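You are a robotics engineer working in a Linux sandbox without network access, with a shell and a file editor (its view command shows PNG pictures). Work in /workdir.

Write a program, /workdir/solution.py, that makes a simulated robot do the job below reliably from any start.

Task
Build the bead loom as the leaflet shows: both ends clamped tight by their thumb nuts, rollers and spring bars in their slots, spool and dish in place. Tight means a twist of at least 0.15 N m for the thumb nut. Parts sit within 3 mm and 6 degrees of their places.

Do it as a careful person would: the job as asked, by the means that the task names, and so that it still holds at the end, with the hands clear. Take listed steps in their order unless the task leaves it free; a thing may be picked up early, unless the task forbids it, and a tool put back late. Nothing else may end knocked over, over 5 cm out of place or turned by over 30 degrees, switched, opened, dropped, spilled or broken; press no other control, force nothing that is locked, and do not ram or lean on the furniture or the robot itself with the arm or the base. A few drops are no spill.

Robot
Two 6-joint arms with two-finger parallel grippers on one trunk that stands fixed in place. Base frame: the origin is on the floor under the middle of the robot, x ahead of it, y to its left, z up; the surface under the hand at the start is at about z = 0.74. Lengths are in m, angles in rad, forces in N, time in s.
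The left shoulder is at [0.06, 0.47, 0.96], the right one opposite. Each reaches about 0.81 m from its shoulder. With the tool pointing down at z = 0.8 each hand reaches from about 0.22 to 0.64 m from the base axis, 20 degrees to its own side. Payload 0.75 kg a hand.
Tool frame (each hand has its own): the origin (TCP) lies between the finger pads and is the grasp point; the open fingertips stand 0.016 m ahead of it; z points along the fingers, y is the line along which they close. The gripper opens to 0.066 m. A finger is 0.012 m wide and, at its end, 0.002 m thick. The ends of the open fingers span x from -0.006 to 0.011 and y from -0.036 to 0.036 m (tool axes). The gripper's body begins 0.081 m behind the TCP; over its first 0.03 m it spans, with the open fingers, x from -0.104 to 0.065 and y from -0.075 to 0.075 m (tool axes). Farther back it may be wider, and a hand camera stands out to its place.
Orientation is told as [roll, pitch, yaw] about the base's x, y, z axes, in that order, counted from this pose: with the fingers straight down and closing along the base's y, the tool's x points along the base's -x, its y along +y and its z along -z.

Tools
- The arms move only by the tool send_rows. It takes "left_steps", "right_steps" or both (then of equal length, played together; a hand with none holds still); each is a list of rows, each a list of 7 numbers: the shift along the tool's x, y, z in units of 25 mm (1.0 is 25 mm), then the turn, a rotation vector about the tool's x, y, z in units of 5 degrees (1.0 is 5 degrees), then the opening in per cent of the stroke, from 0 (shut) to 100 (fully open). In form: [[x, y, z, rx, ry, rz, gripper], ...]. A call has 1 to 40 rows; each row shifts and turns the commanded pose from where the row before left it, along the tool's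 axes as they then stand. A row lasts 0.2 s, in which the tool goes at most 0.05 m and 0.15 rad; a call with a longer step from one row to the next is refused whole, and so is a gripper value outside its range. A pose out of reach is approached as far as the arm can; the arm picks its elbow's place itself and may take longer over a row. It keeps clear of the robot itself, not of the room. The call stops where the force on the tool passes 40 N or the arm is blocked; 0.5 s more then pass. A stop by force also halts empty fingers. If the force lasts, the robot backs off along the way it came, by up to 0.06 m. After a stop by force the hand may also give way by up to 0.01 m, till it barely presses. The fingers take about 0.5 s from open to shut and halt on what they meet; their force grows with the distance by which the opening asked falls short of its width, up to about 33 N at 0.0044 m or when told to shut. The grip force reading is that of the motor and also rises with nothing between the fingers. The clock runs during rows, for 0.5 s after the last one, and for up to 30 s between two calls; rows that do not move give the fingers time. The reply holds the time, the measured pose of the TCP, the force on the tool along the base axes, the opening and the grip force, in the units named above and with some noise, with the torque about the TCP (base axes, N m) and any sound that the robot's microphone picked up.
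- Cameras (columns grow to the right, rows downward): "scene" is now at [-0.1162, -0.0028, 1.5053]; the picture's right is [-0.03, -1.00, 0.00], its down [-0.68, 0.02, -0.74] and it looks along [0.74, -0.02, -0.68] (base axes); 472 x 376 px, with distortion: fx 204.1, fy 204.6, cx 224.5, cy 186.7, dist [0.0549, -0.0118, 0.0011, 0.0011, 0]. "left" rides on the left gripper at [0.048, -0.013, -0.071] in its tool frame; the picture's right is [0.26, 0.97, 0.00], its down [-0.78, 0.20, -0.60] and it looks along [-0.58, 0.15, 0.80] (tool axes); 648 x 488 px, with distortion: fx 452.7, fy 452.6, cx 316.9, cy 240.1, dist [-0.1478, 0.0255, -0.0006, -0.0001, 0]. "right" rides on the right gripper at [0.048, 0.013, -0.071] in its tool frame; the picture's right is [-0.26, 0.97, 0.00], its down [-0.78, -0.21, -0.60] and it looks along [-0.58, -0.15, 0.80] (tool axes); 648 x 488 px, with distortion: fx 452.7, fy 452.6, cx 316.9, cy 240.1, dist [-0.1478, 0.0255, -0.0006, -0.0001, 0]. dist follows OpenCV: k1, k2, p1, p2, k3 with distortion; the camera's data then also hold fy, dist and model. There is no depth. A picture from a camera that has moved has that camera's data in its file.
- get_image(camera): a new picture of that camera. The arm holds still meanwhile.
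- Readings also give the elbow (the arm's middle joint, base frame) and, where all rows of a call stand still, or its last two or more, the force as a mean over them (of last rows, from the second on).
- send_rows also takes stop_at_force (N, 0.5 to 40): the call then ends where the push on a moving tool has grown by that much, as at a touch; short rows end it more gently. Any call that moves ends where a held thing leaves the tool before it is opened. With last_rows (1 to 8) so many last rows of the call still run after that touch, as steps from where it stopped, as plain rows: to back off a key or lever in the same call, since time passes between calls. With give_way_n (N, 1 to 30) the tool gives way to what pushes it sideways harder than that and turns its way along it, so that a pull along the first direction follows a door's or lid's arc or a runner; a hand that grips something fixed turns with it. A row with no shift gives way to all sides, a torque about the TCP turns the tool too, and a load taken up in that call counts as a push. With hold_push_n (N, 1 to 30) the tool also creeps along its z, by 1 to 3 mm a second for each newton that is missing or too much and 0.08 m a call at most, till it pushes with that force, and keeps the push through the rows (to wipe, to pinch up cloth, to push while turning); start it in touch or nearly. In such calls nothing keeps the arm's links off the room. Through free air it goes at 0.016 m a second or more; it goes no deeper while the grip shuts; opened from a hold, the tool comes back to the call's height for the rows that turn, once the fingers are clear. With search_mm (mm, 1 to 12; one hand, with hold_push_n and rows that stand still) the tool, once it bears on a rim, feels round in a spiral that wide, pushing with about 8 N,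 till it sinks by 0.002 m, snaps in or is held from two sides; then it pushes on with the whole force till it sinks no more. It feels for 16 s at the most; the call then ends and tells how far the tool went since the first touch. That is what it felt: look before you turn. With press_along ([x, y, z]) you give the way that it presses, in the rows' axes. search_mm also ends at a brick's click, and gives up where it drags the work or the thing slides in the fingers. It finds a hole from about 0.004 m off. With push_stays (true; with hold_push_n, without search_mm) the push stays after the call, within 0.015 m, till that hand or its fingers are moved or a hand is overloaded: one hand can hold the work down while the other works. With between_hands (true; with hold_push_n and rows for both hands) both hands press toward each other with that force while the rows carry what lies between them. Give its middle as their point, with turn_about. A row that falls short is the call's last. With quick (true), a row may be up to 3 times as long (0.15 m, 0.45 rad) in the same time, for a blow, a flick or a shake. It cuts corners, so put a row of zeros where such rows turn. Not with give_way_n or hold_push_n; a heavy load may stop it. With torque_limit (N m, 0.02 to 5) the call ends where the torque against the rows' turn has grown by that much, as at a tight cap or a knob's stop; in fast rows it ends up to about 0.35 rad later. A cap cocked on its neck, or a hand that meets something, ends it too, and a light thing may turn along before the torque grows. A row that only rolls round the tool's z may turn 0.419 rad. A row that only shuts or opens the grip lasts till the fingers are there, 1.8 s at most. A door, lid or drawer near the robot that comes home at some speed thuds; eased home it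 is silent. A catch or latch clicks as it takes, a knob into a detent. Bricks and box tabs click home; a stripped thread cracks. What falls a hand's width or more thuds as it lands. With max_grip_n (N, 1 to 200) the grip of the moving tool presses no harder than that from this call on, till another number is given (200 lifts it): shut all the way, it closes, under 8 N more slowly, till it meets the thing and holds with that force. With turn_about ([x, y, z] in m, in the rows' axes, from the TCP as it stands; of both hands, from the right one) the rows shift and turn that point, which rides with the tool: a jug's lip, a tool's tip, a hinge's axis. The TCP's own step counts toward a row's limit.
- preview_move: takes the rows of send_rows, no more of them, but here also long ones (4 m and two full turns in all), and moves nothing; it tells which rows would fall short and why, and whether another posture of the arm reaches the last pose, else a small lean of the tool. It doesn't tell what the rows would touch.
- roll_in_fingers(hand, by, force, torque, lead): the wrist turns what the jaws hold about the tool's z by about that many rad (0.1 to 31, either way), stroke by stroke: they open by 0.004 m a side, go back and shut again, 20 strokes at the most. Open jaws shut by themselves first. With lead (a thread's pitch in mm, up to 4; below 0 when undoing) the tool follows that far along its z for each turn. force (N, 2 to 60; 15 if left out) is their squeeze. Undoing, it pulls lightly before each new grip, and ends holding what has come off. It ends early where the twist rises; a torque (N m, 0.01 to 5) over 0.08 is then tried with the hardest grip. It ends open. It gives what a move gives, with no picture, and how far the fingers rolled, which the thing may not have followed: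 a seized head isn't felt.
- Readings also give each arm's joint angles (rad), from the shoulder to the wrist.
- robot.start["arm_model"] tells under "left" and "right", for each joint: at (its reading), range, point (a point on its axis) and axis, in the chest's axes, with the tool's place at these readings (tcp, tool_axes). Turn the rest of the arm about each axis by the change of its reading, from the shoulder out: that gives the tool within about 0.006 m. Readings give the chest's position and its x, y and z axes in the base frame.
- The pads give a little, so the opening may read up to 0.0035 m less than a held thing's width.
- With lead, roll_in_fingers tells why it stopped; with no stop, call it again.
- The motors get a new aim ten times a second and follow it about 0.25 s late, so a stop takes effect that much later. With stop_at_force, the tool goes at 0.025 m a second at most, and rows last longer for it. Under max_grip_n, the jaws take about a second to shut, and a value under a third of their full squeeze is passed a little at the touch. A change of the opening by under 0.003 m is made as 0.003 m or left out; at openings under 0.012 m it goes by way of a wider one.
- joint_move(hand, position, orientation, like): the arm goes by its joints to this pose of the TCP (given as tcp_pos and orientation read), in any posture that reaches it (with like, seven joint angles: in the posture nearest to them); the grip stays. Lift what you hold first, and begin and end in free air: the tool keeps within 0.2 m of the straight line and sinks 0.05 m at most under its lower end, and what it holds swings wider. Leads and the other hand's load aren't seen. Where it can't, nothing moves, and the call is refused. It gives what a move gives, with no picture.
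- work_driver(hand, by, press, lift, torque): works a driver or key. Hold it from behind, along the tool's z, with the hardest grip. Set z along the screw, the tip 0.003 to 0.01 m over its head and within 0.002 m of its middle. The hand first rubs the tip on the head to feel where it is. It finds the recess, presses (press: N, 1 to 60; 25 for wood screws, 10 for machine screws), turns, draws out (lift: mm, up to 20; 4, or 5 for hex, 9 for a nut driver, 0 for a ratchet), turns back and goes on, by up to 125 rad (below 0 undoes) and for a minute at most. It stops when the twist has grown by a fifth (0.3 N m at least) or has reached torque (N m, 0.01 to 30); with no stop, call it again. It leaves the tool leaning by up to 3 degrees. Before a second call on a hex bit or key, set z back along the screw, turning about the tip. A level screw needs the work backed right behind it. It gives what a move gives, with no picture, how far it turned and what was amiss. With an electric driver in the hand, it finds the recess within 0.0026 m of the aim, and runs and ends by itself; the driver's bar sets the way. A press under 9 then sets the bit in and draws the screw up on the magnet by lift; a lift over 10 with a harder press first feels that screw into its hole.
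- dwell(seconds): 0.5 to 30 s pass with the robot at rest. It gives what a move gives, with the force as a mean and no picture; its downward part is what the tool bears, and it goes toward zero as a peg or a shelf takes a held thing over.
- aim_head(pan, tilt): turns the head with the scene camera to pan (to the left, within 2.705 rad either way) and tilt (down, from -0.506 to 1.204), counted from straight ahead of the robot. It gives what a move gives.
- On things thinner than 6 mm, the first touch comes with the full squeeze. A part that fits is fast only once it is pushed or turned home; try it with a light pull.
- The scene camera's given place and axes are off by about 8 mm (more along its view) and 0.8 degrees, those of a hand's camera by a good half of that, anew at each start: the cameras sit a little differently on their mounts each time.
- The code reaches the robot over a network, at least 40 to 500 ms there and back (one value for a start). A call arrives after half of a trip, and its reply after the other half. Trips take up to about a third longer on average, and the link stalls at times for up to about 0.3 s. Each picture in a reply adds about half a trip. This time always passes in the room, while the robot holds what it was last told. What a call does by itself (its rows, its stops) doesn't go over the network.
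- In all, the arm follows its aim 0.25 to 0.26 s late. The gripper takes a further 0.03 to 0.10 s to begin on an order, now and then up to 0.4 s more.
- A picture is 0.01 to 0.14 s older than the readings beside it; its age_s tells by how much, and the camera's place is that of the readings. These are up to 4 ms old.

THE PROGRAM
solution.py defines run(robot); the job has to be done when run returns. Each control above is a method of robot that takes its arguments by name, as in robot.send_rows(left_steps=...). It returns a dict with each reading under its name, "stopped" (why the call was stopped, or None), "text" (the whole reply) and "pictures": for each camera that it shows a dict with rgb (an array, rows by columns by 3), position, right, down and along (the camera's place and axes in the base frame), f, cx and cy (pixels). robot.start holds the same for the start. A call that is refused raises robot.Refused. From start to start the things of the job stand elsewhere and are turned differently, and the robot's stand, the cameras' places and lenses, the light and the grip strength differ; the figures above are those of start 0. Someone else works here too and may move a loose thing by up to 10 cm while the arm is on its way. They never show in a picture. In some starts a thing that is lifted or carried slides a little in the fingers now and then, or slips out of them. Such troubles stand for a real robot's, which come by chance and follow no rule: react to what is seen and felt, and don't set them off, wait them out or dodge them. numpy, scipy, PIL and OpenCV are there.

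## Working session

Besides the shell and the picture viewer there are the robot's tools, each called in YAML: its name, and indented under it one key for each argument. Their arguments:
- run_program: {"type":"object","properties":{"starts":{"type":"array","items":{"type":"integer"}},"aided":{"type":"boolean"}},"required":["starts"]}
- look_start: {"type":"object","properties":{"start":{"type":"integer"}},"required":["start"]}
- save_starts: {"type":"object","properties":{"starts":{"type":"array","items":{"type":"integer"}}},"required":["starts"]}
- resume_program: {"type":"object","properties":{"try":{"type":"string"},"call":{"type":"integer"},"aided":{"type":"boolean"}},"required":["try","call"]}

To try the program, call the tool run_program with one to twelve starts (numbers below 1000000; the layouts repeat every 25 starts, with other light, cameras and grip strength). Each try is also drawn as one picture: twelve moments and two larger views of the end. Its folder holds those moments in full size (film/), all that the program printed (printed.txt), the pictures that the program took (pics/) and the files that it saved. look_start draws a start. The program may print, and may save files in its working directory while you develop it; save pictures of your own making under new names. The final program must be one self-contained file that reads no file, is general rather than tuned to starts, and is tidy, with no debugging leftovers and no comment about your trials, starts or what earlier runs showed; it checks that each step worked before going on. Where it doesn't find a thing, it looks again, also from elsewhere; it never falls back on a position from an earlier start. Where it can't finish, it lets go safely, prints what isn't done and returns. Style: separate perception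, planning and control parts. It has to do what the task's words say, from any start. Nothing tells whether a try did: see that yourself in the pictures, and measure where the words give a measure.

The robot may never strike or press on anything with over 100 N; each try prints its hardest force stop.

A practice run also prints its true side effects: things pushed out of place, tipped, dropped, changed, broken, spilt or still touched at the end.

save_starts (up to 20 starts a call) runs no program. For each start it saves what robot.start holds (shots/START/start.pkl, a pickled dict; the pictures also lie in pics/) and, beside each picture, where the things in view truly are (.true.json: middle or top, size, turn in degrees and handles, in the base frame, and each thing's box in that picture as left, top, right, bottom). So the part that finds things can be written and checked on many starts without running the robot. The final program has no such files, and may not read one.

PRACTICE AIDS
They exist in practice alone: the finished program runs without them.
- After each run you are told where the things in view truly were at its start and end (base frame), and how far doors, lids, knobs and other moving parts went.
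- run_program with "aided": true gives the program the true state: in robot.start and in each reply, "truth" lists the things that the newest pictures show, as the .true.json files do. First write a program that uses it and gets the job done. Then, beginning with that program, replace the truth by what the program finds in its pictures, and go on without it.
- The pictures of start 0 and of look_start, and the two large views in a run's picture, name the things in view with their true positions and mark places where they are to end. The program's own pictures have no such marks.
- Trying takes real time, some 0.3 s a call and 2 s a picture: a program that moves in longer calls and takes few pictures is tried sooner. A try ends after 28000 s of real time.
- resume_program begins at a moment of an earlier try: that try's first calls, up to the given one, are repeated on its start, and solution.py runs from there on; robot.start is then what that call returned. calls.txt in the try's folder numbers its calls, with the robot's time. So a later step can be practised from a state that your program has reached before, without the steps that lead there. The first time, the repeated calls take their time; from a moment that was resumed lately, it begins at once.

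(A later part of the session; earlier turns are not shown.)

```bash
cd /workdir; cat src/3_perception.py
```

```text
# ---------------------------------------------------------------------------------------------
# Perception: pictures, model fitting and the calibration of the arms
# ---------------------------------------------------------------------------------------------

# Warmth and greenness of each paint as against the table, and their spreads.
PAINTS = {"table": (0.0, 0.0, 0.11, 0.06), "walnut": (0.88, -0.015, 0.3, 0.05),
          "beech": (0.85, 0.045, 0.33, 0.055), "card": (0.6, 0.015, 0.2, 0.06),
          "brass": (1.25, 0.32, 0.6, 0.19), "yarn": (0.72, -1.0, 0.45, 0.75),
          "china": (0.31, 0.005, 0.18, 0.05), "teal": (-0.58, 0.36, 0.42, 0.2),
          "steel": (0.25, -0.005, 0.17, 0.07)}
MARGIN = np.array([30, 22])


class View:
    """An undistorted picture of a hand camera."""

    def __init__(self, picture):
        height, width = picture["rgb"].shape[:2]
        self.focal = picture["f"]
        self.size = np.array([width, height]) + 2 * MARGIN
        self.centre = np.array([picture["cx"], picture["cy"]]) + MARGIN
        lens = np.array([[picture["f"], 0, picture["cx"]], [0, picture["fy"], picture["cy"]], [0, 0, 1]])
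        ideal = np.array([[self.focal, 0, self.centre[0]], [0, self.focal, self.centre[1]], [0, 0, 1]])
        columns, rows = cv2.initUndistortRectifyMap(lens, np.array(picture["dist"], float), None, ideal,
                                                    tuple(map(int, self.size)), cv2.CV_32FC1)
        rgb = cv2.remap(picture["rgb"], columns, rows, cv2.INTER_CUBIC, borderMode=cv2.BORDER_REPLICATE)
        self.image = cv2.GaussianBlur(rgb.astype(np.float32), (0, 0), 0.6)
        inside = (columns > 2) & (columns < width - 3) & (rows > 2) & (rows < height - 3)
        self.covered = np.pad(inside[3:-3, 3:-3], 3)
        self.clear = self.covered
        red, green, blue = np.moveaxis(np.log(cv2.GaussianBlur(self.image, (0, 0), 0.9) + 2), 2, 0)
        self.warmth, self.greenness = red - blue, green - (red + blue) / 2
        self.glare = self.image[..., 0] > 245
        left, _, right = np.linalg.svd(np.array([picture["right"], picture["down"], picture["along"]]).T)
        self.told = self.camera = pose(left @ right, picture["position"])
        self.hand = self.joints = self.tool = self.gripper = None
        self.tint, self.maps = (0.0, 0.0), {}

    def place(self, calibration, gripper):
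        """Works out where the camera truly was, and masks the fingers."""
        self.tool, self.gripper = calibration.tool(self.joints), gripper
        self.camera = self.tool @ calibration.mount
        self.clear = self.covered & ~self.silhouette(gripper, self.tool, 4)

    def silhouette(self, shape, frame, grown):
        mask = np.zeros(self.covered.shape, np.uint8)
        for corners in shape.corners:
            points = carry(inverse(self.camera) @ frame, corners)
            if points[:, 2].min() < 4 * MM:
                points = np.linspace(points[:, None], points[None], 12).reshape(-1, 3)
                points = points[points[:, 2] > 4 * MM]
            if len(points) > 2:
                pixels = self.focal * points[:, :2] / points[:, 2:] + self.centre
                cv2.fillConvexPoly(mask, cv2.convexHull(pixels.astype(np.int32)), 1)
        return cv2.dilate(mask, np.ones((2 * grown + 1,) * 2, np.uint8)) > 0

    def table_tint(self):
        """The table's colour in this camera: it is the bluest large thing in sight."""
        light = self.image.mean(2)
        lit = self.clear & (light >= np.percentile(light[self.clear], 25))
        table = lit & (self.warmth < np.percentile(self.warmth[lit], 10) + 0.13)
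        return np.median(self.warmth[table]), np.median(self.greenness[table])

    def paint(self, name):
        """How well each pixel matches a paint, from 0 to 1."""
        if name not in self.maps:
            warm, green, warm_spread, green_spread = PAINTS[name]
            off = (((self.warmth - self.tint[0] - warm) / warm_spread) ** 2
                   + ((self.greenness - self.tint[1] - green) / green_spread) ** 2)
            self.maps[name] = (1 / (1 + off ** 3)).astype(np.float32)
        return self.maps[name]

    def pixels(self, points):
        seen = carry(inverse(self.camera), points)
        return self.focal * seen[..., :2] / np.maximum(seen[..., 2:], 1e-4) + self.centre

    def ground(self, pixels, height):
        """Where the lines of sight through these pixels meet a level plane."""
        flat = (np.asarray(pixels, float) - self.centre) / self.focal
        rays = np.concatenate([flat, np.ones(flat.shape[:-1] + (1,))], -1) @ self.camera[:3, :3].T
        return self.camera[:3, 3] + rays * (height - self.camera[2, 3]) / np.minimum(rays[..., 2:], -1e-3)

    def look_up(self, layer, pixels):
        index = np.clip(np.round(pixels), 0, self.size - 1).astype(int)
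        return layer[index[..., 1], index[..., 0]]

    def find_edges(self, pixels, normals, reach, paint):
        """For each pixel the offset along its normal of the likeliest edge, and its strength."""
        steps = np.arange(-reach - 3, reach + 3.01, 0.5)

        def profile(layer, sideways):
            grid = (pixels + sideways * normals[:, ::-1] * [1, -1])[:, None] + steps[:, None] * normals[:, None]
            return cv2.remap(layer, grid.astype(np.float32), None, cv2.INTER_LINEAR,
                             borderMode=cv2.BORDER_REPLICATE)

        colours = sum(profile(self.image, sideways) for sideways in (-1.5, 0, 1.5)) / 3
        change = colours[:, 2:] - colours[:, :-2]
        light = change.mean(2, keepdims=True)
        strength = cv2.GaussianBlur(np.sqrt((light ** 2).sum(2) + 2 * ((change - light) ** 2).sum(2)), (5, 1), 1)
        before, here, after = strength[:, 2:-4], strength[:, 3:-3], strength[:, 4:-2]
        painted = profile(paint, 0)
        sides = painted[:, :-8], painted[:, 8:]
        liking = 0.4 + 0.3 * np.maximum(*sides) + 0.6 * np.abs(sides[0] - sides[1])
        steps = steps[4:-4]
        merit = ((here >= before) & (here > after)) * np.sqrt(here) * liking * np.exp(-(steps / reach) ** 2)
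        best = np.arange(len(pixels)), merit.argmax(1)
        curve = np.minimum(before[best] - 2 * here[best] + after[best], -1e-6)
        found = merit[best] > 0
        return found * (steps[best[1]] + 0.25 * (before[best] - after[best]) / curve), found * here[best]


class Guess:
    """An expected pose with its spread: three shifts and three turns along the given axes."""

    def __init__(self, frame, shifts, turns, axes=None):
        self.frame = frame
        self.spread = np.r_[np.broadcast_to(shifts, 3), np.broadcast_to(turns, 3)]
        self.axes = np.kron(np.eye(2), np.eye(3) if axes is None else axes)
        self.information = self.axes @ np.diag(self.spread ** -2) @ self.axes.T

    def narrow(self, match, good):
        """Takes in a fit if it is good, allowing for the error in its camera's place."""
        if match.merit > good:
            self.frame, self.information = match.frame, self.information + match.information / 16


def resting(frame, sideways, yaw, slack=1.0):
    """A guess for a thing that rests on something level."""
    return Guess(frame, (sideways, sideways, 0.5 * MM * slack), (0.25 * DEG * slack, 0.25 * DEG * slack, yaw))


class Match:
    """A fitted pose: the share of edges that agree, of paint that agrees, and of the thing in sight,
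    and the number of edge points that it rests on."""

    def __init__(self, frame, edges=0.0, paint=0.0, sight=0.0, count=0, information=None):
        self.frame, self.edges, self.paint, self.sight = frame, edges, paint, sight
        self.count, self.information = count, information
        self.merit = edges * min(1.0, 0.2 + 1.3 * paint) * min(1.0, max((sight / 0.5) ** 0.25, (count / 250) ** 0.15))


def edge_weight(count):
    """Each edge point is good to 0.3 px, but many of them are worth no more than forty."""
    return 11 * 40 / max(40, count)


class Fitter:
    """Fits one shape in one view. Blockers are (shape, pose) pairs that may stand in front of it."""

    def __init__(self, view, shape, blockers=(), held=False):
        self.view, self.shape = view, shape
        self.blockers = list(blockers) + [(view.gripper, view.tool)] * held
        self.mask = view.covered if held else view.clear
        paints = set(shape.skin_paints) & set(PAINTS)
        self.paint = np.max([view.paint(name) for name in paints] or [np.ones_like(view.warmth)], 0)
        self.chance = np.random.default_rng(0)

    def in_sight(self, points):
        free = self.view.look_up(self.mask, self.view.pixels(points))
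        eye = self.view.camera[:3, 3]
        for shape, frame in self.blockers:
            middle, rays = carry(frame, shape.middle) - eye, unit(points - eye)
            near = free & (np.linalg.norm(np.cross(rays, middle), axis=1) < shape.radius)
            if near.any():
                back = inverse(frame)
                free[near] = ~shape.hides(carry(back, points[near]), carry(back, eye))
        return free

    def outline(self, frame):
        """The edge points in sight, their pixels and normals, and their share of all that face the camera."""
        points, along = self.shape.contour(carry(inverse(frame), self.view.camera[:3, 3]))
        free = self.in_sight(carry(frame, points))
        points, along = points[free], along[free]
        pixels = self.view.pixels(carry(frame, points))
        normals = unit(self.view.pixels(carry(frame, points + 1e-4 * along)) - pixels)[:, ::-1] * [-1, 1]
        return points, pixels, normals, free.mean()

    def slopes(self, points, normals, pivot):
        """How the points' pixels move along the normals as the thing shifts and turns about a pivot."""
        seen = carry(inverse(self.view.camera), points)
        slope = np.c_[normals, -(normals * seen[:, :2]).sum(1) / seen[:, 2]] * self.view.focal / seen[:, 2:]
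        slope = slope @ self.view.camera[:3, :3].T
        return np.c_[slope, np.cross(points - pivot, slope)]

    def doubt(self, frame, point):
        """How far off a fit in this view may leave the thing near a point."""
        points, _, normals, _ = self.outline(frame)
        slopes = self.slopes(carry(frame, points), normals, point)
        information = slopes.T @ slopes * edge_weight(len(points)) / 16
        variances = np.diag(np.linalg.inv(information + resting(frame, 5 * MM, 3 * DEG, 2).information))
        return np.sqrt(variances @ [1, 1, 0.3, 0, 0, 0.04 ** 2])

    def refine(self, frame, guess, reaches):
        """Robust Gauss-Newton on the edges, searched within a shrinking reach in pixels."""
        for reach in reaches:
            points, pixels, normals, sight = self.outline(frame)
            if len(points) < 15:
                return Match(frame)
            offsets, strength = self.view.find_edges(pixels, normals, reach, self.paint)
            targets, trust = pixels + offsets[:, None] * normals, np.clip((strength - 2) / 5, 0, 1)
            for _ in range(4):
                errors = ((targets - self.view.pixels(carry(frame, points))) * normals).sum(1)
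                weights = trust / (1 + (errors / (0.3 * reach)) ** 2) ** 2 * edge_weight(len(points))
                slopes = self.slopes(carry(frame, points), normals, frame[:3, 3])
                information = slopes.T @ (slopes * weights[:, None])
                pull = slopes.T @ (weights * errors) + guess.information @ offset(frame, guess.frame)
                frame = nudge(frame, np.linalg.solve(information + guess.information, pull))
        return Match(frame, np.mean(trust * (np.abs(errors) < 1.2)), self.painted(frame), sight, len(points), information)

    def painted(self, frame):
        """The share of the visible skin that has its own paint, or glare in its stead."""
        view, skin, paints = self.view, carry(frame, self.shape.skin), self.shape.skin_paints
        free = self.in_sight(skin) & ~self.shape.hides(self.shape.skin, carry(inverse(frame), view.camera[:3, 3]))
        pixels = {name: view.pixels(skin[free & (paints == name)]) for name in set(paints) & set(PAINTS)}
        shares = [np.maximum(view.look_up(view.paint(name), at), view.look_up(view.glare, at)) for name, at in pixels.items()]
        return float(np.concatenate(shares).mean()) if shares and free.any() else 1.0

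    def rough(self, guess, count):
        """The few distinct poses that cover most of the paint, from samples that close in on them."""
        view, skin = self.view, self.shape.skin[:200]
        evidence = cv2.GaussianBlur((1.3 * self.paint - 0.7 * view.paint("table") - 0.3) * view.clear, (0, 0), 1.5)
        eye = view.camera[:3, 3]

        def cover(moves):
            turns = (Rotation.from_rotvec(moves[:, 3:]).as_matrix() @ guess.frame[:3, :3]).swapaxes(1, 2)
            points = skin @ turns + (guess.frame[:3, 3] + moves[:, :3])[:, None]
            rays = points - eye
            areas = np.abs((self.shape.skin_normals[:200] @ turns * rays).sum(2)) / (rays ** 2).sum(2) ** 1.5
            return points, areas

        whole = cover(np.zeros((1, 6)))[1].sum()
        steps = self.chance.normal(size=(800, 6))
        scales = np.minimum(1, np.r_[[self.shape.radius] * 3, [1] * 3] / guess.spread)
        for scale in (0.5, 0.35, 0.25, 0.15, 0.1, 0.06, 0):
            moves = (steps * guess.spread) @ guess.axes.T
            points, areas = cover(moves)
            merit = (view.look_up(evidence, view.pixels(points)) * areas).sum(1) / whole - 0.01 * (steps ** 2).sum(1)
            best = []
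            while len(best) < count and merit.max() > -np.inf:
                best.append(merit.argmax())
                apart = np.linalg.norm(points[:, :20] - points[best[-1], :20], axis=2).mean(1)
                merit[apart < 0.2 * self.shape.radius] = -np.inf
            kept = np.repeat(steps[best], 80, 0)
            noise = self.chance.normal(size=kept.shape) * self.chance.uniform(0.2, 1.2, (len(kept), 1))
            steps = np.vstack([steps[best], kept + scale * scales * noise])
        return [nudge(guess.frame, moves[index]) for index in best]

    def match(self, guess, tries=4, enough=0.7):
        """The best fit near a guess."""
        span = guess.spread[:3].max() + guess.spread[3:].max() * self.shape.radius * 0.3
        size = self.view.focal / np.linalg.norm(guess.frame[:3, 3] - self.view.camera[:3, 3])
        widest = size * min(1.5 * span, 0.2 * self.shape.radius)
        reaches = [reach for reach in (24, 18, 13, 9) if reach < widest] + [6, 4, 3, 2, 2]
        best = self.refine(guess.frame, guess, reaches)
        if best.merit < enough and tries:
            for frame in self.rough(guess, tries):
                best = max(best, self.refine(frame, guess, reaches), key=lambda match: match.merit)
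        for _ in range(2 * tries):
            if not 0.1 < best.merit < enough:
                break
            most = np.r_[[0.04 * self.shape.radius + MM] * 3, [3 * DEG] * 3]
            jolt = guess.axes @ (np.minimum(guess.spread, most) * self.chance.normal(size=6))
< truncated lines 265-370 >
...CELLS, bool)
        for view in views:
            unexplained = view.clear.copy()
            for thing in things:
                unexplained &= ~view.silhouette(thing.shape, thing.frame, 8)
            pixels = view.pixels(self.points)
            seen = view.look_up(unexplained, pixels)
            table = view.look_up(cv2.blur(view.paint("table"), (5, 5)), pixels)
            bare |= seen & (table > 0.5)
            covered |= seen & (table < 0.1) & (self.points[..., 0] > 0.3)
        unknown = cv2.morphologyEx((covered & ~bare).astype(np.uint8), cv2.MORPH_OPEN, np.ones((3, 3), np.uint8))
        _, labels, stats, _ = cv2.connectedComponentsWithStats(unknown)
        unknown[stats[labels, cv2.CC_STAT_AREA] < 150] = 0
        outside, inside = (cv2.distanceTransform(mask, cv2.DIST_L2, 5) for mask in (1 - unknown, unknown))
        self.distances = np.minimum(outside - inside - 0.5, 30) * self.CELL

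    def gap(self, points):
        """The distance from unknown things, which are taken to lean away like the leaflet."""
        index = np.clip(np.round((points[..., :2] - self.ORIGIN) / self.CELL), 0, np.subtract(self.CELLS, 1))
        return self.distances[index[..., 0].astype(int), index[..., 1].astype(int)] + 0.3 * (points[..., 2] - TABLE)


# The paint that shows each kind up, how high it lies, and the least area worth a fit.
SIGNS = {"board": ("walnut", 0.02, 8e-3), "rack": ("teal", 0.016, 1.5e-4), "end": ("beech", 0.02, 1.5e-3),
         "nut": ("brass", 0.01, 1.5e-4), "spool": ("yarn", 0.017, 1e-4), "dish": ("china", 0.014, 5e-4),
         "roller": ("teal", 0.009, 2e-4), "bar": ("steel", 0.006, 1e-4)}
# The least merit of a fit that counts.
GOOD = {"board": 0.6, "loom": 0.45, "rack": 0.42, "end": 0.5, "nut": 0.5, "spool": 0.5, "dish": 0.5,
        "roller": 0.45, "bar": 0.45}


class World:
    """What is known of the things, and how pictures update it."""

    def __init__(self):
        self.things, self.lost, self.seats, self.clutter = [], [], [], Clutter()

    def all(self, kind):
        return [thing for thing in self.things if thing.kind == kind]

    @property
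    def board(self):
        return self.all("board")[0]

    def loose(self, kind):
        return [thing for thing in self.all(kind) if not thing.placed]

    def seated(self, kind):
        return [thing for thing in self.all(kind) if thing.placed]

    def open_seats(self, kind):
        hosts, taken = self.all("board") + self.seated("end"), [thing.seat for thing in self.things]
        return [seat for seat in self.seats if seat.kind == kind and seat.host in hosts and seat not in taken]

    def lose(self, thing):
        thing.seat, thing.moves = None, thing.moves + 1
        self.lost.append([thing] + self.riders(thing))
        self.things = [other for other in self.things if other not in self.lost[-1]]

    def sought(self, kind):
        return next((group[0] for group in self.lost if group[0].kind == kind), None)

    def add(self, kind, frame, height=TABLE):
        thing = self.sought(kind)
        if thing:
            self.things += self.lost.pop([group[0] for group in self.lost].index(thing))
            self.move(thing, frame)
            thing.height = height
            return thing
        thing = Thing(kind, frame, height)
        self.things.append(thing)
        if kind in ("board", "end"):
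            self.seats += seats_on(thing)
        return thing

    def riders(self, host):
        """The things that sit on this one, directly or not."""
        direct = [thing for thing in self.things if thing.seat and thing.seat.host is host]
        return direct + [rider for thing in direct for rider in self.riders(thing)]

    def move(self, thing, frame):
        """Moves a thing, and with it all that it is assembled with."""
        change = pose(turn(offset(thing.frame, frame)[3:]), frame[:3, 3]) @ shift(*-thing.frame[:3, 3])
        while thing.seat:
            thing = thing.seat.host
        for moved in [thing] + self.riders(thing):
            moved.frame = change @ moved.frame

    def missing(self, kind):
        return PARTS.get(kind, 1) - len(self.all(kind))

    def mounted(self, host):
        return [end for end in sum(self.lost, self.things) if end.kind == "end" and end.seat and end.seat.host is host]

    def fitter(self, view, kind, thing=None, held=False):
        """Fits a thing past all the others; the board is fitted as one piece with its mounted ends."""
        ends = self.mounted(thing)
        shape = draw_loom(tuple(sorted(int(end.seat.local[0, 3] < 0) for end in ends))) if ends else SHAPES[kind]
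        others = [(other.shape, other.frame) for other in self.things if other is not thing and other not in ends]
        return Fitter(view, shape, others, held)

    def track(self, view, thing, sideways=2 * MM, yaw=2 * DEG, slack=1.5):
        """Refits a resting thing near its last pose; True if it is seen there."""
        guess = resting(raised(levelled(thing), thing.height - thing.frame[2, 3]), sideways, yaw, slack)
        good = GOOD["loom" if thing.kind == "board" else thing.kind]
        match = self.fitter(view, thing.kind, thing).match(guess, enough=good + 0.25)
        if match.merit < good:
            return False
        self.move(thing, match.frame)
        return True

    def follow(self, view, thing):
        """Tracks a thing that may have been nudged; True if it is seen."""
        if self.track(view, thing, 3 * MM, 2 * DEG):
            return True
        if thing.kind == "end" and thing.placed:
            return self.follow(view, self.board)
        seen = self.track(view, thing, 12 * MM, 15 * DEG, 3)
        if seen:
            self.track(view, thing, 5 * MM, 2 * DEG)
        return seen

    def track_held(self, view, thing, slack=1.0):
        """Refits a thing between the fingers; True if it is seen there."""
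        guess = Guess(thing.frame, slack * np.array([1.5, 0.5, 1.5]) * MM, slack * np.array([1, 2.5, 1]) * DEG,
                      view.tool[:3, :3])
        match = self.fitter(view, thing.kind, thing, held=True).match(guess, enough=0.8)
        if match.merit < GOOD[thing.kind] - 0.1:
            return False
        thing.frame = match.frame
        return True

    def fit_seat(self, view, seat, thing=None):
        """The pose of a part that is seen within 3 mm and 6 degrees of its seat, or else None."""
        rest = raised(seat.frame, 0 if thing and thing.tight else seat.floor / 2)
        guess = Guess(rest, (MM, MM, 4 * MM), (2 * DEG, 2 * DEG, 2 * DEG))
        match = self.fitter(view, seat.kind, thing).match(guess, tries=2, enough=GOOD[seat.kind] + 0.1)
        error = offset(rest, match.frame)
        near = np.linalg.norm(error[:3]) < 3 * MM + rest[2, 3] - seat.frame[2, 3] and np.linalg.norm(error[3:]) < 6 * DEG
        return match.frame if near and match.merit > GOOD[seat.kind] else None

    def follow_nut(self, view, nut):
        """Refits the loom round the nut between the fingers. Gives the nut's height over its seat,
        or None if they aren't seen."""
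        loom = self.fitter(view, "board", self.board).match(resting(levelled(self.board), 4 * MM, 4 * DEG), enough=0.45)
        if loom.merit < 0.3:
            return None
        self.move(self.board, raised(loom.frame, TABLE - loom.frame[2, 3]))
        guess = Guess(raised(nut.frame, nut.seat.floor / 2), (2 * MM, 2 * MM, 2 * MM), 0.5 * DEG)
        match = self.fitter(view, "nut", nut, held=True).match(guess, enough=GOOD["nut"])
        if match.merit < GOOD["nut"] - 0.1:
            return None
        step = offset(nut.frame, match.frame)
        self.move(nut, shift(*step[:2], 0) @ nut.frame)
        return step[2]

    def discover(self, view, kind, slack=1.5):
        """Looks all over a view for things of a kind that stand upright on the table and aren't known yet."""
        shape, sought, (paint, height, area) = SHAPES[kind], self.sought(kind), SIGNS[kind]
        mask = (view.paint(shape.paints[0] if sought else paint) > 0.5) & view.clear
        for thing in self.things:
            mask &= ~view.silhouette(thing.shape, thing.frame, 5)
        fitter, matches = self.fitter(view, kind, sought), []
        yaw, sight = 0.01 if kind in ROUND else np.pi, 0.35 if sought else 0.6
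        for middle in [middle for middle in blobs(view, mask, TABLE + height, area) if on_table(view, shape, middle)][:5]:
            guess = resting(level(*(middle - shape.middle)[:2], TABLE), min(0.4 * shape.radius, 0.04), yaw, slack)
            matches.append(fitter.match(guess, tries=3 if kind in ROUND else 6, enough=0.8))
            if kind not in ROUND:
                matches.append(fitter.match(resting(matches[-1].frame @ spin(np.pi * Z), 5 * MM, 3 * DEG, slack), tries=0))
        heading, good = sought.frame[:3, 0] if sought else np.zeros(3), GOOD["loom" if self.mounted(sought) else kind]
        for match in sorted(matches, key=lambda match: -match.merit - 0.05 * heading @ match.frame[:3, 0]):
            apart = all(distance(match.frame, other.frame) > shape.radius for other in self.all(kind))
            apart &= all(board.shape.gap(carry(inverse(board.frame), match.frame[:3, 3])) > MM for board in self.all("board"))
            if self.missing(kind) and apart and match.merit > good and match.sight > sight:
                self.add(kind, match.frame)

    def gap(self, points):
        """How far points are from the table and the known things."""
        gaps = [thing.shape.gap(carry(inverse(thing.frame), points)) for thing in self.things]
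        return np.min(gaps + [points[:, 2] - TABLE], 0)

    def hints(self, view, kind):
        """Where patches of a part's paint that no known thing explains lie, on the table or on things."""
        paint, height, area = SIGNS[kind]
        mask = (view.paint(paint) > 0.5) & view.clear
        for thing in self.things:
            mask &= ~view.silhouette(thing.shape, thing.frame, 3) | (view.paint(paint) > view.paint(thing.shape.paints[0]))
        rays = [np.linspace(view.camera[:3, 3], middle, 200) for middle in blobs(view, mask, TABLE + height, area)]
        return [ray[np.argmax(self.gap(ray) < height + MM)] for ray in rays[:5]]

    def landed(self, shape, frame, eye):
        """The nearest pose along the line of sight at which a shape rests on something, or None."""
        way = unit(carry(frame, shape.middle) - eye)
        steps = np.arange(-30, 31)[:, None] * MM * way
        free = np.array([self.gap(carry(frame, shape.probes[::2]) + step).min() > -2 * MM for step in steps])
        stops = steps[:-1][free[:-1] & ~free[1:]]
        return shift(*min(stops, key=np.linalg.norm) + 1.5 * MM * way / way[2]) @ frame if len(stops) else None

    def locate(self, views, kind, point):
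        """The pose of a part that lies anyhow near a point, or None if most views don't show one.
        Of the poses in which it rests on something, the one that explains most edges wins."""
        shape, fitters, starts, best = SHAPES[kind], [self.fitter(view, kind) for view in views], [], (0, None)
        for lie, fitter in itertools.product(LIES[kind], fitters):
            match = fitter.match(Guess(shift(*point) @ lie @ shift(*-shape.middle), 9 * MM, 12 * DEG), tries=2)
            if abs((lie[:3, :3] @ shape.axis - match.frame[:3, :3] @ shape.axis)[2]) < 0.75:
                starts.append((match, fitter))
        for start, first in sorted(starts, key=lambda pair: -pair[0].merit)[:3 * len(views)]:
            for frame, tilt, worth in ((flattened(shape, start.frame), 0.3 * DEG, 1), (start.frame, 8 * DEG, 0.75)):
                frame = self.landed(shape, frame, first.view.camera[:3, 3])
                if frame is None:
                    continue
                guess = Guess(frame, (4 * MM, 4 * MM, 0.3 * MM), (tilt, tilt, 5 * DEG))
                for fitter in sorted(fitters, key=lambda fitter: fitter is not first):
                    guess.narrow(fitter.refine(guess.frame, guess, (9, 6, 4, 3, 2)), 0.8 * GOOD[kind])
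                checks = [fitter.refine(guess.frame, Guess(guess.frame, 0.5 * MM, DEG), (4, 3, 2)) for fitter in fitters]
                evidence = worth * sum(check.count * max(0, check.edges - 0.4) for check in checks)
                if evidence > best[0] and np.median([check.merit for check in checks]) > 0.9 * GOOD[kind]:
                    best = evidence, guess.frame
        return best[1]

    def read_rack(self, view):
        """Finds the rods that lie in the rack's slots."""
        for rack, x in itertools.product(self.all("rack"), RACK_SLOTS):
            for kind, height in (("roller", 16 * MM), ("bar", 15 * MM)):
                frame = rack.frame @ level(x * MM, 0, height, np.pi / 2)
                taken = any(distance(frame, rod.frame) < 0.015 for rod in self.things if rod.kind in RODS)
                if self.missing(kind) and not taken:
                    match = self.fitter(view, kind).match(resting(frame, 1.5 * MM, 1.5 * DEG), tries=2, enough=0.6)
                    if match.merit > GOOD[kind] and match.paint > 0.3 and match.sight > 0.6:
                        rod = self.add(kind, match.frame, TABLE + height)
                        rod.seat = Seat(kind, rack, inverse(rack.frame) @ rod.frame, 12 * MM)

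    def read_seats(self, view, kind):
        """Finds missing parts that sit in their seats after all."""
        for seat in self.open_seats(kind):
            if self.missing(kind):
                self.track(view, seat.host)
                if self.fit_seat(view, seat) is not None:
                    self.put(self.add(kind, seat.frame), seat)

    def put(self, thing, seat):
        thing.frame, thing.height, thing.twists = seat.frame, seat.frame[2, 3], []
        thing.seat = seat if seat.host else None


def flattened(shape, frame):
    """The pose turned so that the shape's axis is upright or level, whichever is nearer."""
    axis = frame[:3, :3] @ shape.axis
    hinge = np.cross(axis, unit(axis * (Z if abs(axis[2]) > 0.7 else X + Y)))
    return nudge(frame, np.r_[0, 0, 0, unit(hinge) * np.arcsin(np.linalg.norm(hinge))])


def levelled(thing):
    """The pose of a resting thing, or of a seat, without the slight tilt that a fit leaves."""
    frame = thing.frame
    if thing.kind in RODS:
        frame = level(*frame[:3, 3], yaw_of(frame)) @ spin(-np.arcsin(frame[2, 0]) * Y)
    flat = flattened(SHAPES[thing.kind], frame)
    return flat if np.linalg.norm(offset(frame, flat)) < 4 * DEG else frame


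def on_table(view, shape, middle):
    """Whether bare table shows around a thing, as it doesn't around a drawing in the leaflet."""
    angles = np.arange(36) * 10 * DEG
    ring = middle * [1, 1, 0] + TABLE * Z
    pixels = view.pixels(ring + 1.2 * shape.radius * np.c_[np.cos(angles), np.sin(angles), 0 * angles])
    clear = view.look_up(view.clear, pixels)
    return clear.sum() > 5 and view.look_up(view.paint("table"), pixels[clear]).mean() > 0.2
```

```bash
cd /workdir; cat src/2_models.py; cat src/1_geometry.py
```

```text
# ---------------------------------------------------------------------------------------------
# Models: drawings of the parts and of the gripper
# ---------------------------------------------------------------------------------------------

OUT, IN, UP, DOWN = (1, 0), (-1, 0), (0, 1), (0, -1)
RACK_SLOTS = (-57, -19, 19, 57)


class Shape:
    """Edges to match in pictures, convex solids that hide and collide, and their paint."""

    def __init__(self, spacing):
        self.spacing = spacing
        self.edges, self.limbs, self.corners, self.planes, self.paints = [], [], [], [], []

    def steps(self, length, least=1):
        count = max(least, round(abs(length) / self.spacing))
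        return (np.arange(count) + 0.5) / count

    def edge(self, start, end, first, second):
        """A straight edge between two faces with these normals."""
        start, end = np.array(start, float), np.array(end, float)
        for share in self.steps(np.linalg.norm(end - start)):
            self.edges.append(np.r_[(start + share * (end - start)) * MM, unit(end - start), first, second])

    def ring(self, radius, height, first, second, centre=(0, 0)):
        """A round edge; the normals of its faces are given as (outward, upward)."""
        for angle in 2 * np.pi * self.steps(2 * np.pi * radius, 12):
            out = np.array([np.cos(angle), np.sin(angle), 0])
            self.edges.append(np.r_[(np.r_[centre, height] + radius * out) * MM, np.cross(Z, out),
                                    first[0] * out + first[1] * Z, second[0] * out + second[1] * Z])

    def solid(self, paint, points):
        hull = ConvexHull(np.array(points, float) * MM)
        self.corners.append(hull.points[hull.vertices])
        self.planes.append(np.unique(hull.equations.round(6), axis=0))
        self.paints.append(paint)

    def box(self, paint, xs, ys, zs):
        self.solid(paint, list(itertools.product(xs, ys, zs)))

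    def cylinder(self, paint, radius, low, high, centre=(0, 0), outline=1.0):
        """An upright cylinder; outline is the density of the samples on its sides."""
        self.solid(paint, [(centre[0] + radius * np.cos(a), centre[1] + radius * np.sin(a), z)
                           for a in np.arange(16) * np.pi / 8 for z in (low, high)])
        for share in self.steps(outline * (high - low)) if outline else ():
            self.limbs.append(np.r_[centre, low + share * (high - low), radius] * MM)

    def slab(self, paint, half_x, half_y, height, corner, lower_edges=True):
        self.box(paint, (-half_x, half_x), (-half_y, half_y), (0, height - 1.2))
        for side in (1, -1):
            for z, normal in [(height, Z), (0, -Z)][:1 + lower_edges]:
                x, y = half_x - corner, half_y - corner
                self.edge((-x, side * half_y, z), (x, side * half_y, z), side * Y, normal)
                self.edge((side * half_x, -y, z), (side * half_x, y, z), side * X, normal)

    def cheeks(self, paint, posts, foot, inner, outer):
        """Two slotted walls. Each post is (left, right, top, height of the floor to its right)."""
        bevel, profile = 1.9, [(posts[0][0], foot)]
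        pieces = []
        for (left, right, top, floor), following in zip(posts, posts[1:] + [None]):
            cap = [(left, top - bevel), (left + bevel, top), (right - bevel, top), (right, top - bevel)]
            profile += cap + [(right, floor)]
            pieces.append(cap + [(left, foot - 1), (right, foot - 1)])
            if following and following[0] > right:
                profile.append((following[0], floor))
                pieces.append(list(itertools.product((right, following[0]), (foot - 1, floor))))
        profile = np.array([p for p, before in zip(profile, [None] + profile) if p != before])
        along = unit(np.diff(profile, axis=0))
        normals = np.c_[-along[:, 1], 0 * along[:, 0], along[:, 0]]
        for side in (1, -1):
            for y, facing in ((side * outer, side * Y), (side * inner, -side * Y)):
                for start, end, normal in zip(profile, profile[1:], normals):
                    self.edge((start[0], y, start[1]), (end[0], y, end[1]), normal, facing)
            for (x, z), first, second in zip(profile[1:], normals, normals[1:]):
                self.edge((x, side * outer, z), (x, side * inner, z), first, second)
            self.edge((posts[0][0], side * inner, foot), (posts[-1][1], side * inner, foot), -side * Y, -side * Y)
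            for piece in pieces:
                self.solid(paint, [(x, side * y, z) for x, z in piece for y in (inner, outer)])

    def add(self, other, frame):
        """Takes in a finished upright drawing at this pose."""
        edges = other.edges.reshape(-1, 4, 3) @ frame[:3, :3].T
        edges[:, 0] += frame[:3, 3]
        self.edges += list(edges.reshape(-1, 12))
        self.limbs += list(np.c_[carry(frame, other.limbs[:, :3]), other.limbs[:, 3]])
        for paint, corners in zip(other.paints, other.corners):
            self.solid(paint, carry(frame, corners) / MM)

    def finish(self, rotation=np.eye(3)):
        """Closes the drawing and turns it as a whole."""
        self.axis = rotation @ Z
        self.edges = (np.reshape(self.edges, (-1, 4, 3)) @ rotation.T).reshape(-1, 12)
        self.limbs = np.reshape(self.limbs, (-1, 4)) @ pose(rotation).T
        self.corners = [corners @ rotation.T for corners in self.corners]
        most = max(len(planes) for planes in self.planes)
        self.planes = np.array([np.resize(planes, (most, 4)) for planes in self.planes]) @ pose(rotation).T
        self.hull = np.vstack(self.corners)
        self.middle = (self.hull.min(0) + self.hull.max(0)) / 2
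        self.radius = np.linalg.norm(self.hull - self.middle, axis=1).max()
        self.sample_skin()
        self.probes = np.vstack([self.hull, self.edges[::2, :3], self.skin[:120]])
        return self

    def sample_skin(self, count=400):
        triangles, paints = [], []
        for corners, paint in zip(self.corners, self.paints):
            faces = corners[ConvexHull(corners).simplices]
            triangles += list(faces)
            paints += [paint] * len(faces)
        triangles, chance = np.array(triangles), np.random.default_rng(0)
        normals = np.cross(triangles[:, 1] - triangles[:, 0], triangles[:, 2] - triangles[:, 0])
        areas = np.linalg.norm(normals, axis=1)
        picks = chance.choice(len(areas), count, p=areas / areas.sum())
        points = (chance.dirichlet([1, 1, 1], count)[:, :, None] * triangles[picks]).sum(1)
        outside = self.gap(points) > -0.1 * MM
        self.skin, self.skin_normals = points[outside], unit(normals[picks][outside])
        self.skin_paints = np.array(paints)[picks][outside]

    def gap(self, points):
        """A lower bound on the distance of each point from the solids; negative inside."""
        return (np.tensordot(points, self.planes[..., :3], (-1, -1)) + self.planes[..., 3]).max(-1).min(-1)

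    def hides(self, points, eye, grown=-0.2 * MM):
        near = np.tensordot(points, self.planes[..., :3], (-1, -1)) + self.planes[..., 3] - grown
        far = self.planes[..., :3] @ eye + self.planes[..., 3] - grown
        crossing = near / (near - far + 1e-15)
        enters = np.where((near > 0) & (far <= 0), crossing, 0).max(-1)
        leaves = np.where((near <= 0) & (far > 0), crossing, 1).min(-1)
        return ((enters < leaves) & ~((near > 0) & (far > 0)).any(-1)).any(-1)

    def contour(self, eye):
        """Points and directions of the edges that can be seen from eye."""
        points, along, first, second = np.split(self.edges, 4, axis=1)
        sight = unit(eye - points)
        facing = np.maximum((sight * first).sum(1), (sight * second).sum(1)) > 0.02
        points, along = [points[facing]], [along[facing]]
        centres, radii = self.limbs[:, :3], self.limbs[:, 3:]
        across = np.cross(self.axis, eye - centres)
        cosine = radii / (np.linalg.norm(across, axis=1, keepdims=True) + 1e-9)
        across, sine = unit(across), np.sqrt(np.maximum(0, 1 - cosine ** 2))
        for side in (1, -1):
            rim = centres + radii * (cosine * np.cross(across, self.axis) + side * sine * across)
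            points.append(rim[cosine[:, 0] < 1])
            along.append(np.tile(self.axis, (len(points[-1]), 1)))
        points, along = np.vstack(points), np.vstack(along)
        free = ~self.hides(points, eye)
        return points[free], along[free]


def draw_board():
    shape = Shape(5.0)
    shape.slab("walnut", 168, 60, 20, 8, lower_edges=False)
    pins = [((64, 0), 42.2, "brass"), ((-64, 0), 42.2, "brass"), ((124, 0), 28.9, "brass"),
            ((-124, 0), 28.9, "brass"), ((0, 36), 46.2, "brass")]
    for centre, top, paint in pins:
        shape.cylinder(paint, 2.75, 20, top - 0.5, centre, outline=2)
        shape.ring(2.1, top, UP, UP, centre)
        shape.ring(2.75, 20, OUT, OUT, centre)
    shape.ring(25.3, 19, IN, IN, (0, -26))
    return shape.finish()


def draw_end():
    shape = Shape(3.0)
    shape.slab("beech", 56, 28.95, 9.5, 3)
    for x in (-38, 22):
        shape.ring(3.2, 8.5, IN, UP, (x, 0))
    posts = [(-1.75, 6.65, 62.7, 52.65), (13.5, 26, 62.7, 37.6), (26, 37.7, 39.5, 25.5), (46.6, 55.1, 39.5, 9.5)]
    shape.cheeks("beech", posts, 9.5, 21.15, 28.8)
    return shape.finish()


def draw_rack():
    shape = Shape(4.0)
    shape.slab("card", 78, 34, 6, 4, lower_edges=False)
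    posts = []
    for x in RACK_SLOTS:
        posts += [(x - 19, x - 4.5, 24, 12), (x + 4.5, x + 19, 24, 22.1 if x < RACK_SLOTS[-1] else 6)]
    shape.cheeks("card", posts, 6, 21.05, 28.85)
    return shape.finish()


def draw_nut():
    shape = Shape(1.5)
    shape.cylinder("brass", 12.7, 5.6, 13.4)
    shape.cylinder("brass", 8, 0, 5.6, outline=0)
    shape.ring(12.35, 14, OUT, UP)
    shape.ring(12.7, 5.6, OUT, DOWN)
    shape.ring(3.28, 14, IN, UP)
    shape.ring(3.28, 0, IN, DOWN)
    shape.ring(7.7, 0, DOWN, DOWN)
    return shape.finish()


def draw_spool():
    shape = Shape(1.5)
    shape.cylinder("yarn", 13.4, 3, 31)
    for side in (1, -1):
        shape.cylinder("beech", 14, 17 + 14 * side, 17 + 16.3 * side)
        shape.ring(14, 17 + 16.3 * side, OUT, (0, side))
        shape.ring(14, 17 + 14.2 * side, OUT, OUT)
        shape.ring(13.5, 17 + 12.3 * side, OUT, OUT)
        shape.ring(3.3, 17 + 16.2 * side, IN, (0, side))
    return shape.finish()


def draw_dish():
    shape = Shape(2.5)
    shape.cylinder("china", 24.9, 0, 21.4)
    shape.ring(25, 21.4, OUT, UP)
    shape.ring(21.8, 22, IN, UP)
    shape.ring(24.9, 0.6, OUT, DOWN)
    return shape.finish()


def draw_rod(paint, body, shoulder, neck, knob, end):
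    """A roller or a spring bar along x: a body, two necks and two knobs, with bevelled edges."""
    shape, bevel, start = Shape(1.5), 1.5, 29.9
    shape.cylinder(paint, body, -shoulder + bevel, shoulder - bevel)
    for side in (1, -1):
        shape.cylinder(paint, neck, side * shoulder, side * start)
        shape.cylinder(paint, knob, side * (start + bevel), side * (end - bevel))
        for radius, face, way in ((body, shoulder, 1), (knob, start, -1), (knob, end, 1)):
            slope = (0.7, 0.7 * side * way)
            shape.ring(radius, side * (face - way * bevel), OUT, slope)
            shape.ring(radius - bevel, side * face, slope, (0, side * way))
    return shape.finish(turn(np.pi / 2 * Y))


def finger_section(side, opening, depth):
    """The four corners of a finger at that depth behind its tip."""
    xs = (8.7 + 0.204 * depth, -1.1 - 0.363 * depth)
    ys = (0.102 * depth - 0.15, 2.15 + 0.426 * depth)
    return [np.array([x, side * (opening / 2 + y), 16 - depth]) for x in xs for y in ys]


@functools.lru_cache(None)
def draw_fingers(opening):
    """The fingers in the tool's frame."""
    shape = Shape(1.5)
    for side in (1, -1):
        section = functools.partial(finger_section, side, opening)
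        shape.solid("black", section(0) + section(54))
        knuckle = [(x, side * (opening / 2 + y), z) for x in (-26, 27) for y in (7, 27) for z in (-50, -80)]
        shape.solid("black", section(54) + knuckle)
        shape.edge(section(0)[0], section(0)[2], -side * Y, -side * Y)
        shape.edge(section(0)[2], section(40)[2], -side * Y, -side * Y)
        shape.edge(section(0)[1], section(25)[1], X, X)
    return shape.finish()


def fingers(width):
    return draw_fingers(round(width / MM))


def draw_housing():
    shape = Shape(1.0)
    shape.box("black", (-32, 32), (-76, 76), (-125, -79))
    shape.box("black", (30, 66), (-26, 26), (-100, -64))
    shape.box("black", (-105, -30), (-26, 26), (-160, -92))
    return shape.finish()


SHAPES = {"board": draw_board(), "end": draw_end(), "rack": draw_rack(), "nut": draw_nut(),
          "spool": draw_spool(), "dish": draw_dish(),
          "roller": draw_rod("teal", 7.95, 20.35, 4, 8.9, 38.9),
          "bar": draw_rod("steel", 5.55, 19.9, 3, 5.45, 34.95)}
HOUSING = draw_housing()
RODS, ROUND = ("roller", "bar"), ("nut", "spool", "dish")
PARTS = {"end": 2, "nut": 2, "roller": 2, "bar": 2, "dish": 1, "spool": 1}
FULL_OPENING = 0.066

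# The ways in which each kind can lie on something level.
HEADINGS = [spin(angle * DEG * Z) for angle in range(0, 360, 30)]
ON_SIDE = [heading @ spin(np.pi / 2 * Y) for heading in HEADINGS]
UPRIGHT, UPSIDE_DOWN = np.eye(4), spin(np.pi * Y)
LIES = {"end": HEADINGS, "roller": HEADINGS[:6], "bar": HEADINGS[:6], "spool": [UPRIGHT] + ON_SIDE[:6],
        "nut": [UPRIGHT, UPSIDE_DOWN] + ON_SIDE, "dish": [UPRIGHT, UPSIDE_DOWN] + ON_SIDE}


def end_place(side):
    """Where an end sits on the board, on side 0 or 1."""
    return spin(side * np.pi * Z) @ shift(102 * MM, 0, 20 * MM)


@functools.lru_cache(None)
def draw_loom(sides):
    """The board with its ends mounted on these sides."""
    shape = Shape(5.0)
    shape.add(SHAPES["board"], np.eye(4))
    for side in sides:
        shape.add(SHAPES["end"], end_place(side))
    return shape.finish()


class Thing:
    """A thing, resting with its origin at a known height; seat is set while it sits on another.
    A nut that has been spun down keeps the twists that its further strokes have met."""

    def __init__(self, kind, frame, height):
        self.kind, self.shape, self.frame, self.height = kind, SHAPES[kind], frame, height
        self.seat, self.twists, self.moves = None, [], 0

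    @property
    def tight(self):
        """The twist reads coarsely, and the less of it the fingers pass on, the more strokes it takes."""
        return len(self.twists) >= np.interp(np.median(self.twists or 0), (0.08, 0.11, 0.16, 0.25), (100, 30, 18, 6))

    @property
    def placed(self):
        return bool(self.seat) and self.seat.host.kind != "rack"

    @property
    def middle(self):
        return carry(self.frame, self.shape.middle)


class Seat:
    """A part's place on its host, or with no host on the table. A part that is lowered onto it meets
    its rim at the height entry, and comes to rest at the height floor. Below the height guided it
    slides home by itself."""

    def __init__(self, kind, host, frame, entry, floor=0.0, guided=0.0):
        self.kind, self.host, self.local = kind, host, frame
        self.entry, self.floor, self.guided = entry, floor, guided

    @property
    def frame(self):
        return self.host.frame @ self.local if self.host else self.local


def seats_on(host):
    """The places that a board or an end offers."""
    if host.kind == "end":
        return [Seat("roller", host, level(42.15 * MM, 0, 29.5 * MM, np.pi / 2), 17 * MM),
                Seat("bar", host, level(10.1 * MM, 0, 55.65 * MM, np.pi / 2), 10 * MM)]
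    seats = [Seat("dish", host, shift(0, -26 * MM, 13 * MM), 7 * MM),
             Seat("spool", host, shift(0, 36 * MM, 20 * MM), 26.2 * MM, guided=18 * MM)]
    for side in (0, 1):
        seats += [Seat("end", host, end_place(side), 22.2 * MM),
                  Seat("nut", host, end_place(side) @ shift(-38 * MM, 0, 9.5 * MM), 12.7 * MM, 6 * MM)]
    return seats
"""Builds the bead loom with two arms and their hand cameras.

The file has five parts: geometry, models of the things, perception, planning and control.
Poses are 4 x 4 matrices in metres; the drawings of the parts are in millimetres.
"""
import copy
import functools
import itertools

import cv2
import numpy as np
from scipy.optimize import least_squares
from scipy.spatial import ConvexHull
from scipy.spatial.transform import Rotation

# ---------------------------------------------------------------------------------------------
# Geometry
# ---------------------------------------------------------------------------------------------

MM = 1e-3
DEG = np.pi / 180
X, Y, Z = np.eye(3)
HANDS = ("left", "right")
TABLE = 0.74
TOOL_DOWN = np.diag([-1.0, 1.0, -1.0])


def pose(rotation=None, place=(0, 0, 0)):
    result = np.eye(4)
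    if rotation is not None:
        result[:3, :3] = rotation
    result[:3, 3] = place
    return result


def shift(x, y, z):
    return pose(None, (x, y, z))


def turn(vector):
    return cv2.Rodrigues(np.array(vector, float))[0]


def spin(vector):
    return pose(turn(vector))


def turn_vector(rotation):
    return Rotation.from_matrix(rotation[:3, :3]).as_rotvec()


def level(x, y, z, yaw=0.0):
    return pose(turn(yaw * Z), (x, y, z))


def inverse(frame):
    return pose(frame[:3, :3].T, -frame[:3, :3].T @ frame[:3, 3])


def carry(frame, points):
    return np.asarray(points, float) @ frame[:3, :3].T + frame[:3, 3]


def nudge(frame, step):
    """The frame shifted by step[:3] and turned about its own origin by step[3:], in outer axes."""
    return pose(turn(step[3:]) @ frame[:3, :3], frame[:3, 3] + step[:3])


def offset(start, end):
    """The step that nudges start onto end."""
    return np.r_[end[:3, 3] - start[:3, 3], turn_vector(end[:3, :3] @ start[:3, :3].T)]


def raised(frame, height):
    return shift(0, 0, height) @ frame


def unit(vectors):
    return vectors / (np.linalg.norm(vectors, axis=-1, keepdims=True) + 1e-12)


def wrap(angle):
    return (angle + np.pi) % (2 * np.pi) - np.pi


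def yaw_of(frame):
    return np.arctan2(frame[1, 0], frame[0, 0])


def distance(first, second):
    """Horizontal distance between two frames."""
    return np.linalg.norm(first[:2, 3] - second[:2, 3])


class Kinematics:
    """One arm: waist, shoulder, elbow, forearm roll, wrist pitch and wrist roll."""

    UPPER, FORE, WRIST = 0.3059, 0.3, 0.1997

    def __init__(self, hand):
        self.shoulder = np.array([0.06, 0.47 if hand == "left" else -0.47, 0.96])

    def chain(self, joints):
        """The tool's pose, and each joint's axis and place."""
        rotation, place = np.eye(3), self.shoulder
        axes, places = [], []
        lengths = (0, self.UPPER, self.FORE, 0, self.WRIST, 0)
        for angle, axis, length in zip(joints, (Z, Y, Y, Z, Y, Z), lengths):
            axes.append(rotation @ axis)
            places.append(place)
            rotation = rotation @ turn(angle * axis)
            place = place + length * rotation[:, 2]
        return pose(rotation, place), np.array(axes), np.array(places)

    def forward(self, joints):
        return self.chain(joints)[0]

    def jacobian(self, joints, point=None):
        tool, axes, places = self.chain(joints)
        point = tool[:3, 3] if point is None else point
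        return np.vstack([np.cross(axes, point - places).T, axes.T])

    def solve(self, tools):
        """Joint angles for one tool pose or many; the elbow is straight where they are out of reach."""
        along, side = tools[..., :3, 2], tools[..., :3, 1]
        wrist = tools[..., :3, 3] - self.WRIST * along - self.shoulder
        waist = np.arctan2(wrist[..., 1], wrist[..., 0])
        cosine = ((wrist ** 2).sum(-1) - self.UPPER ** 2 - self.FORE ** 2) / (2 * self.UPPER * self.FORE)
        elbow = np.arccos(np.clip(cosine, -1, 1))
        shoulder = (np.arctan2(np.hypot(wrist[..., 0], wrist[..., 1]), wrist[..., 2])
                    - np.arctan2(self.FORE * np.sin(elbow), self.UPPER + self.FORE * np.cos(elbow)))
        slope = shoulder + elbow
        across = np.stack([-np.sin(waist), np.cos(waist), 0 * waist], -1)
        forearm = np.stack([np.cos(waist) * np.sin(slope), np.sin(waist) * np.sin(slope), np.cos(slope)], -1)
        hinge = unit(np.cross(forearm, along))
        twist = np.arctan2((np.cross(across, hinge) * forearm).sum(-1), (across * hinge).sum(-1))
        pitch = np.arccos(np.clip((forearm * along).sum(-1), -1, 1))
        roll = np.arctan2((np.cross(hinge, side) * along).sum(-1), (hinge * side).sum(-1))
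        return np.stack([waist, shoulder, elbow, twist, pitch, roll], -1)
```

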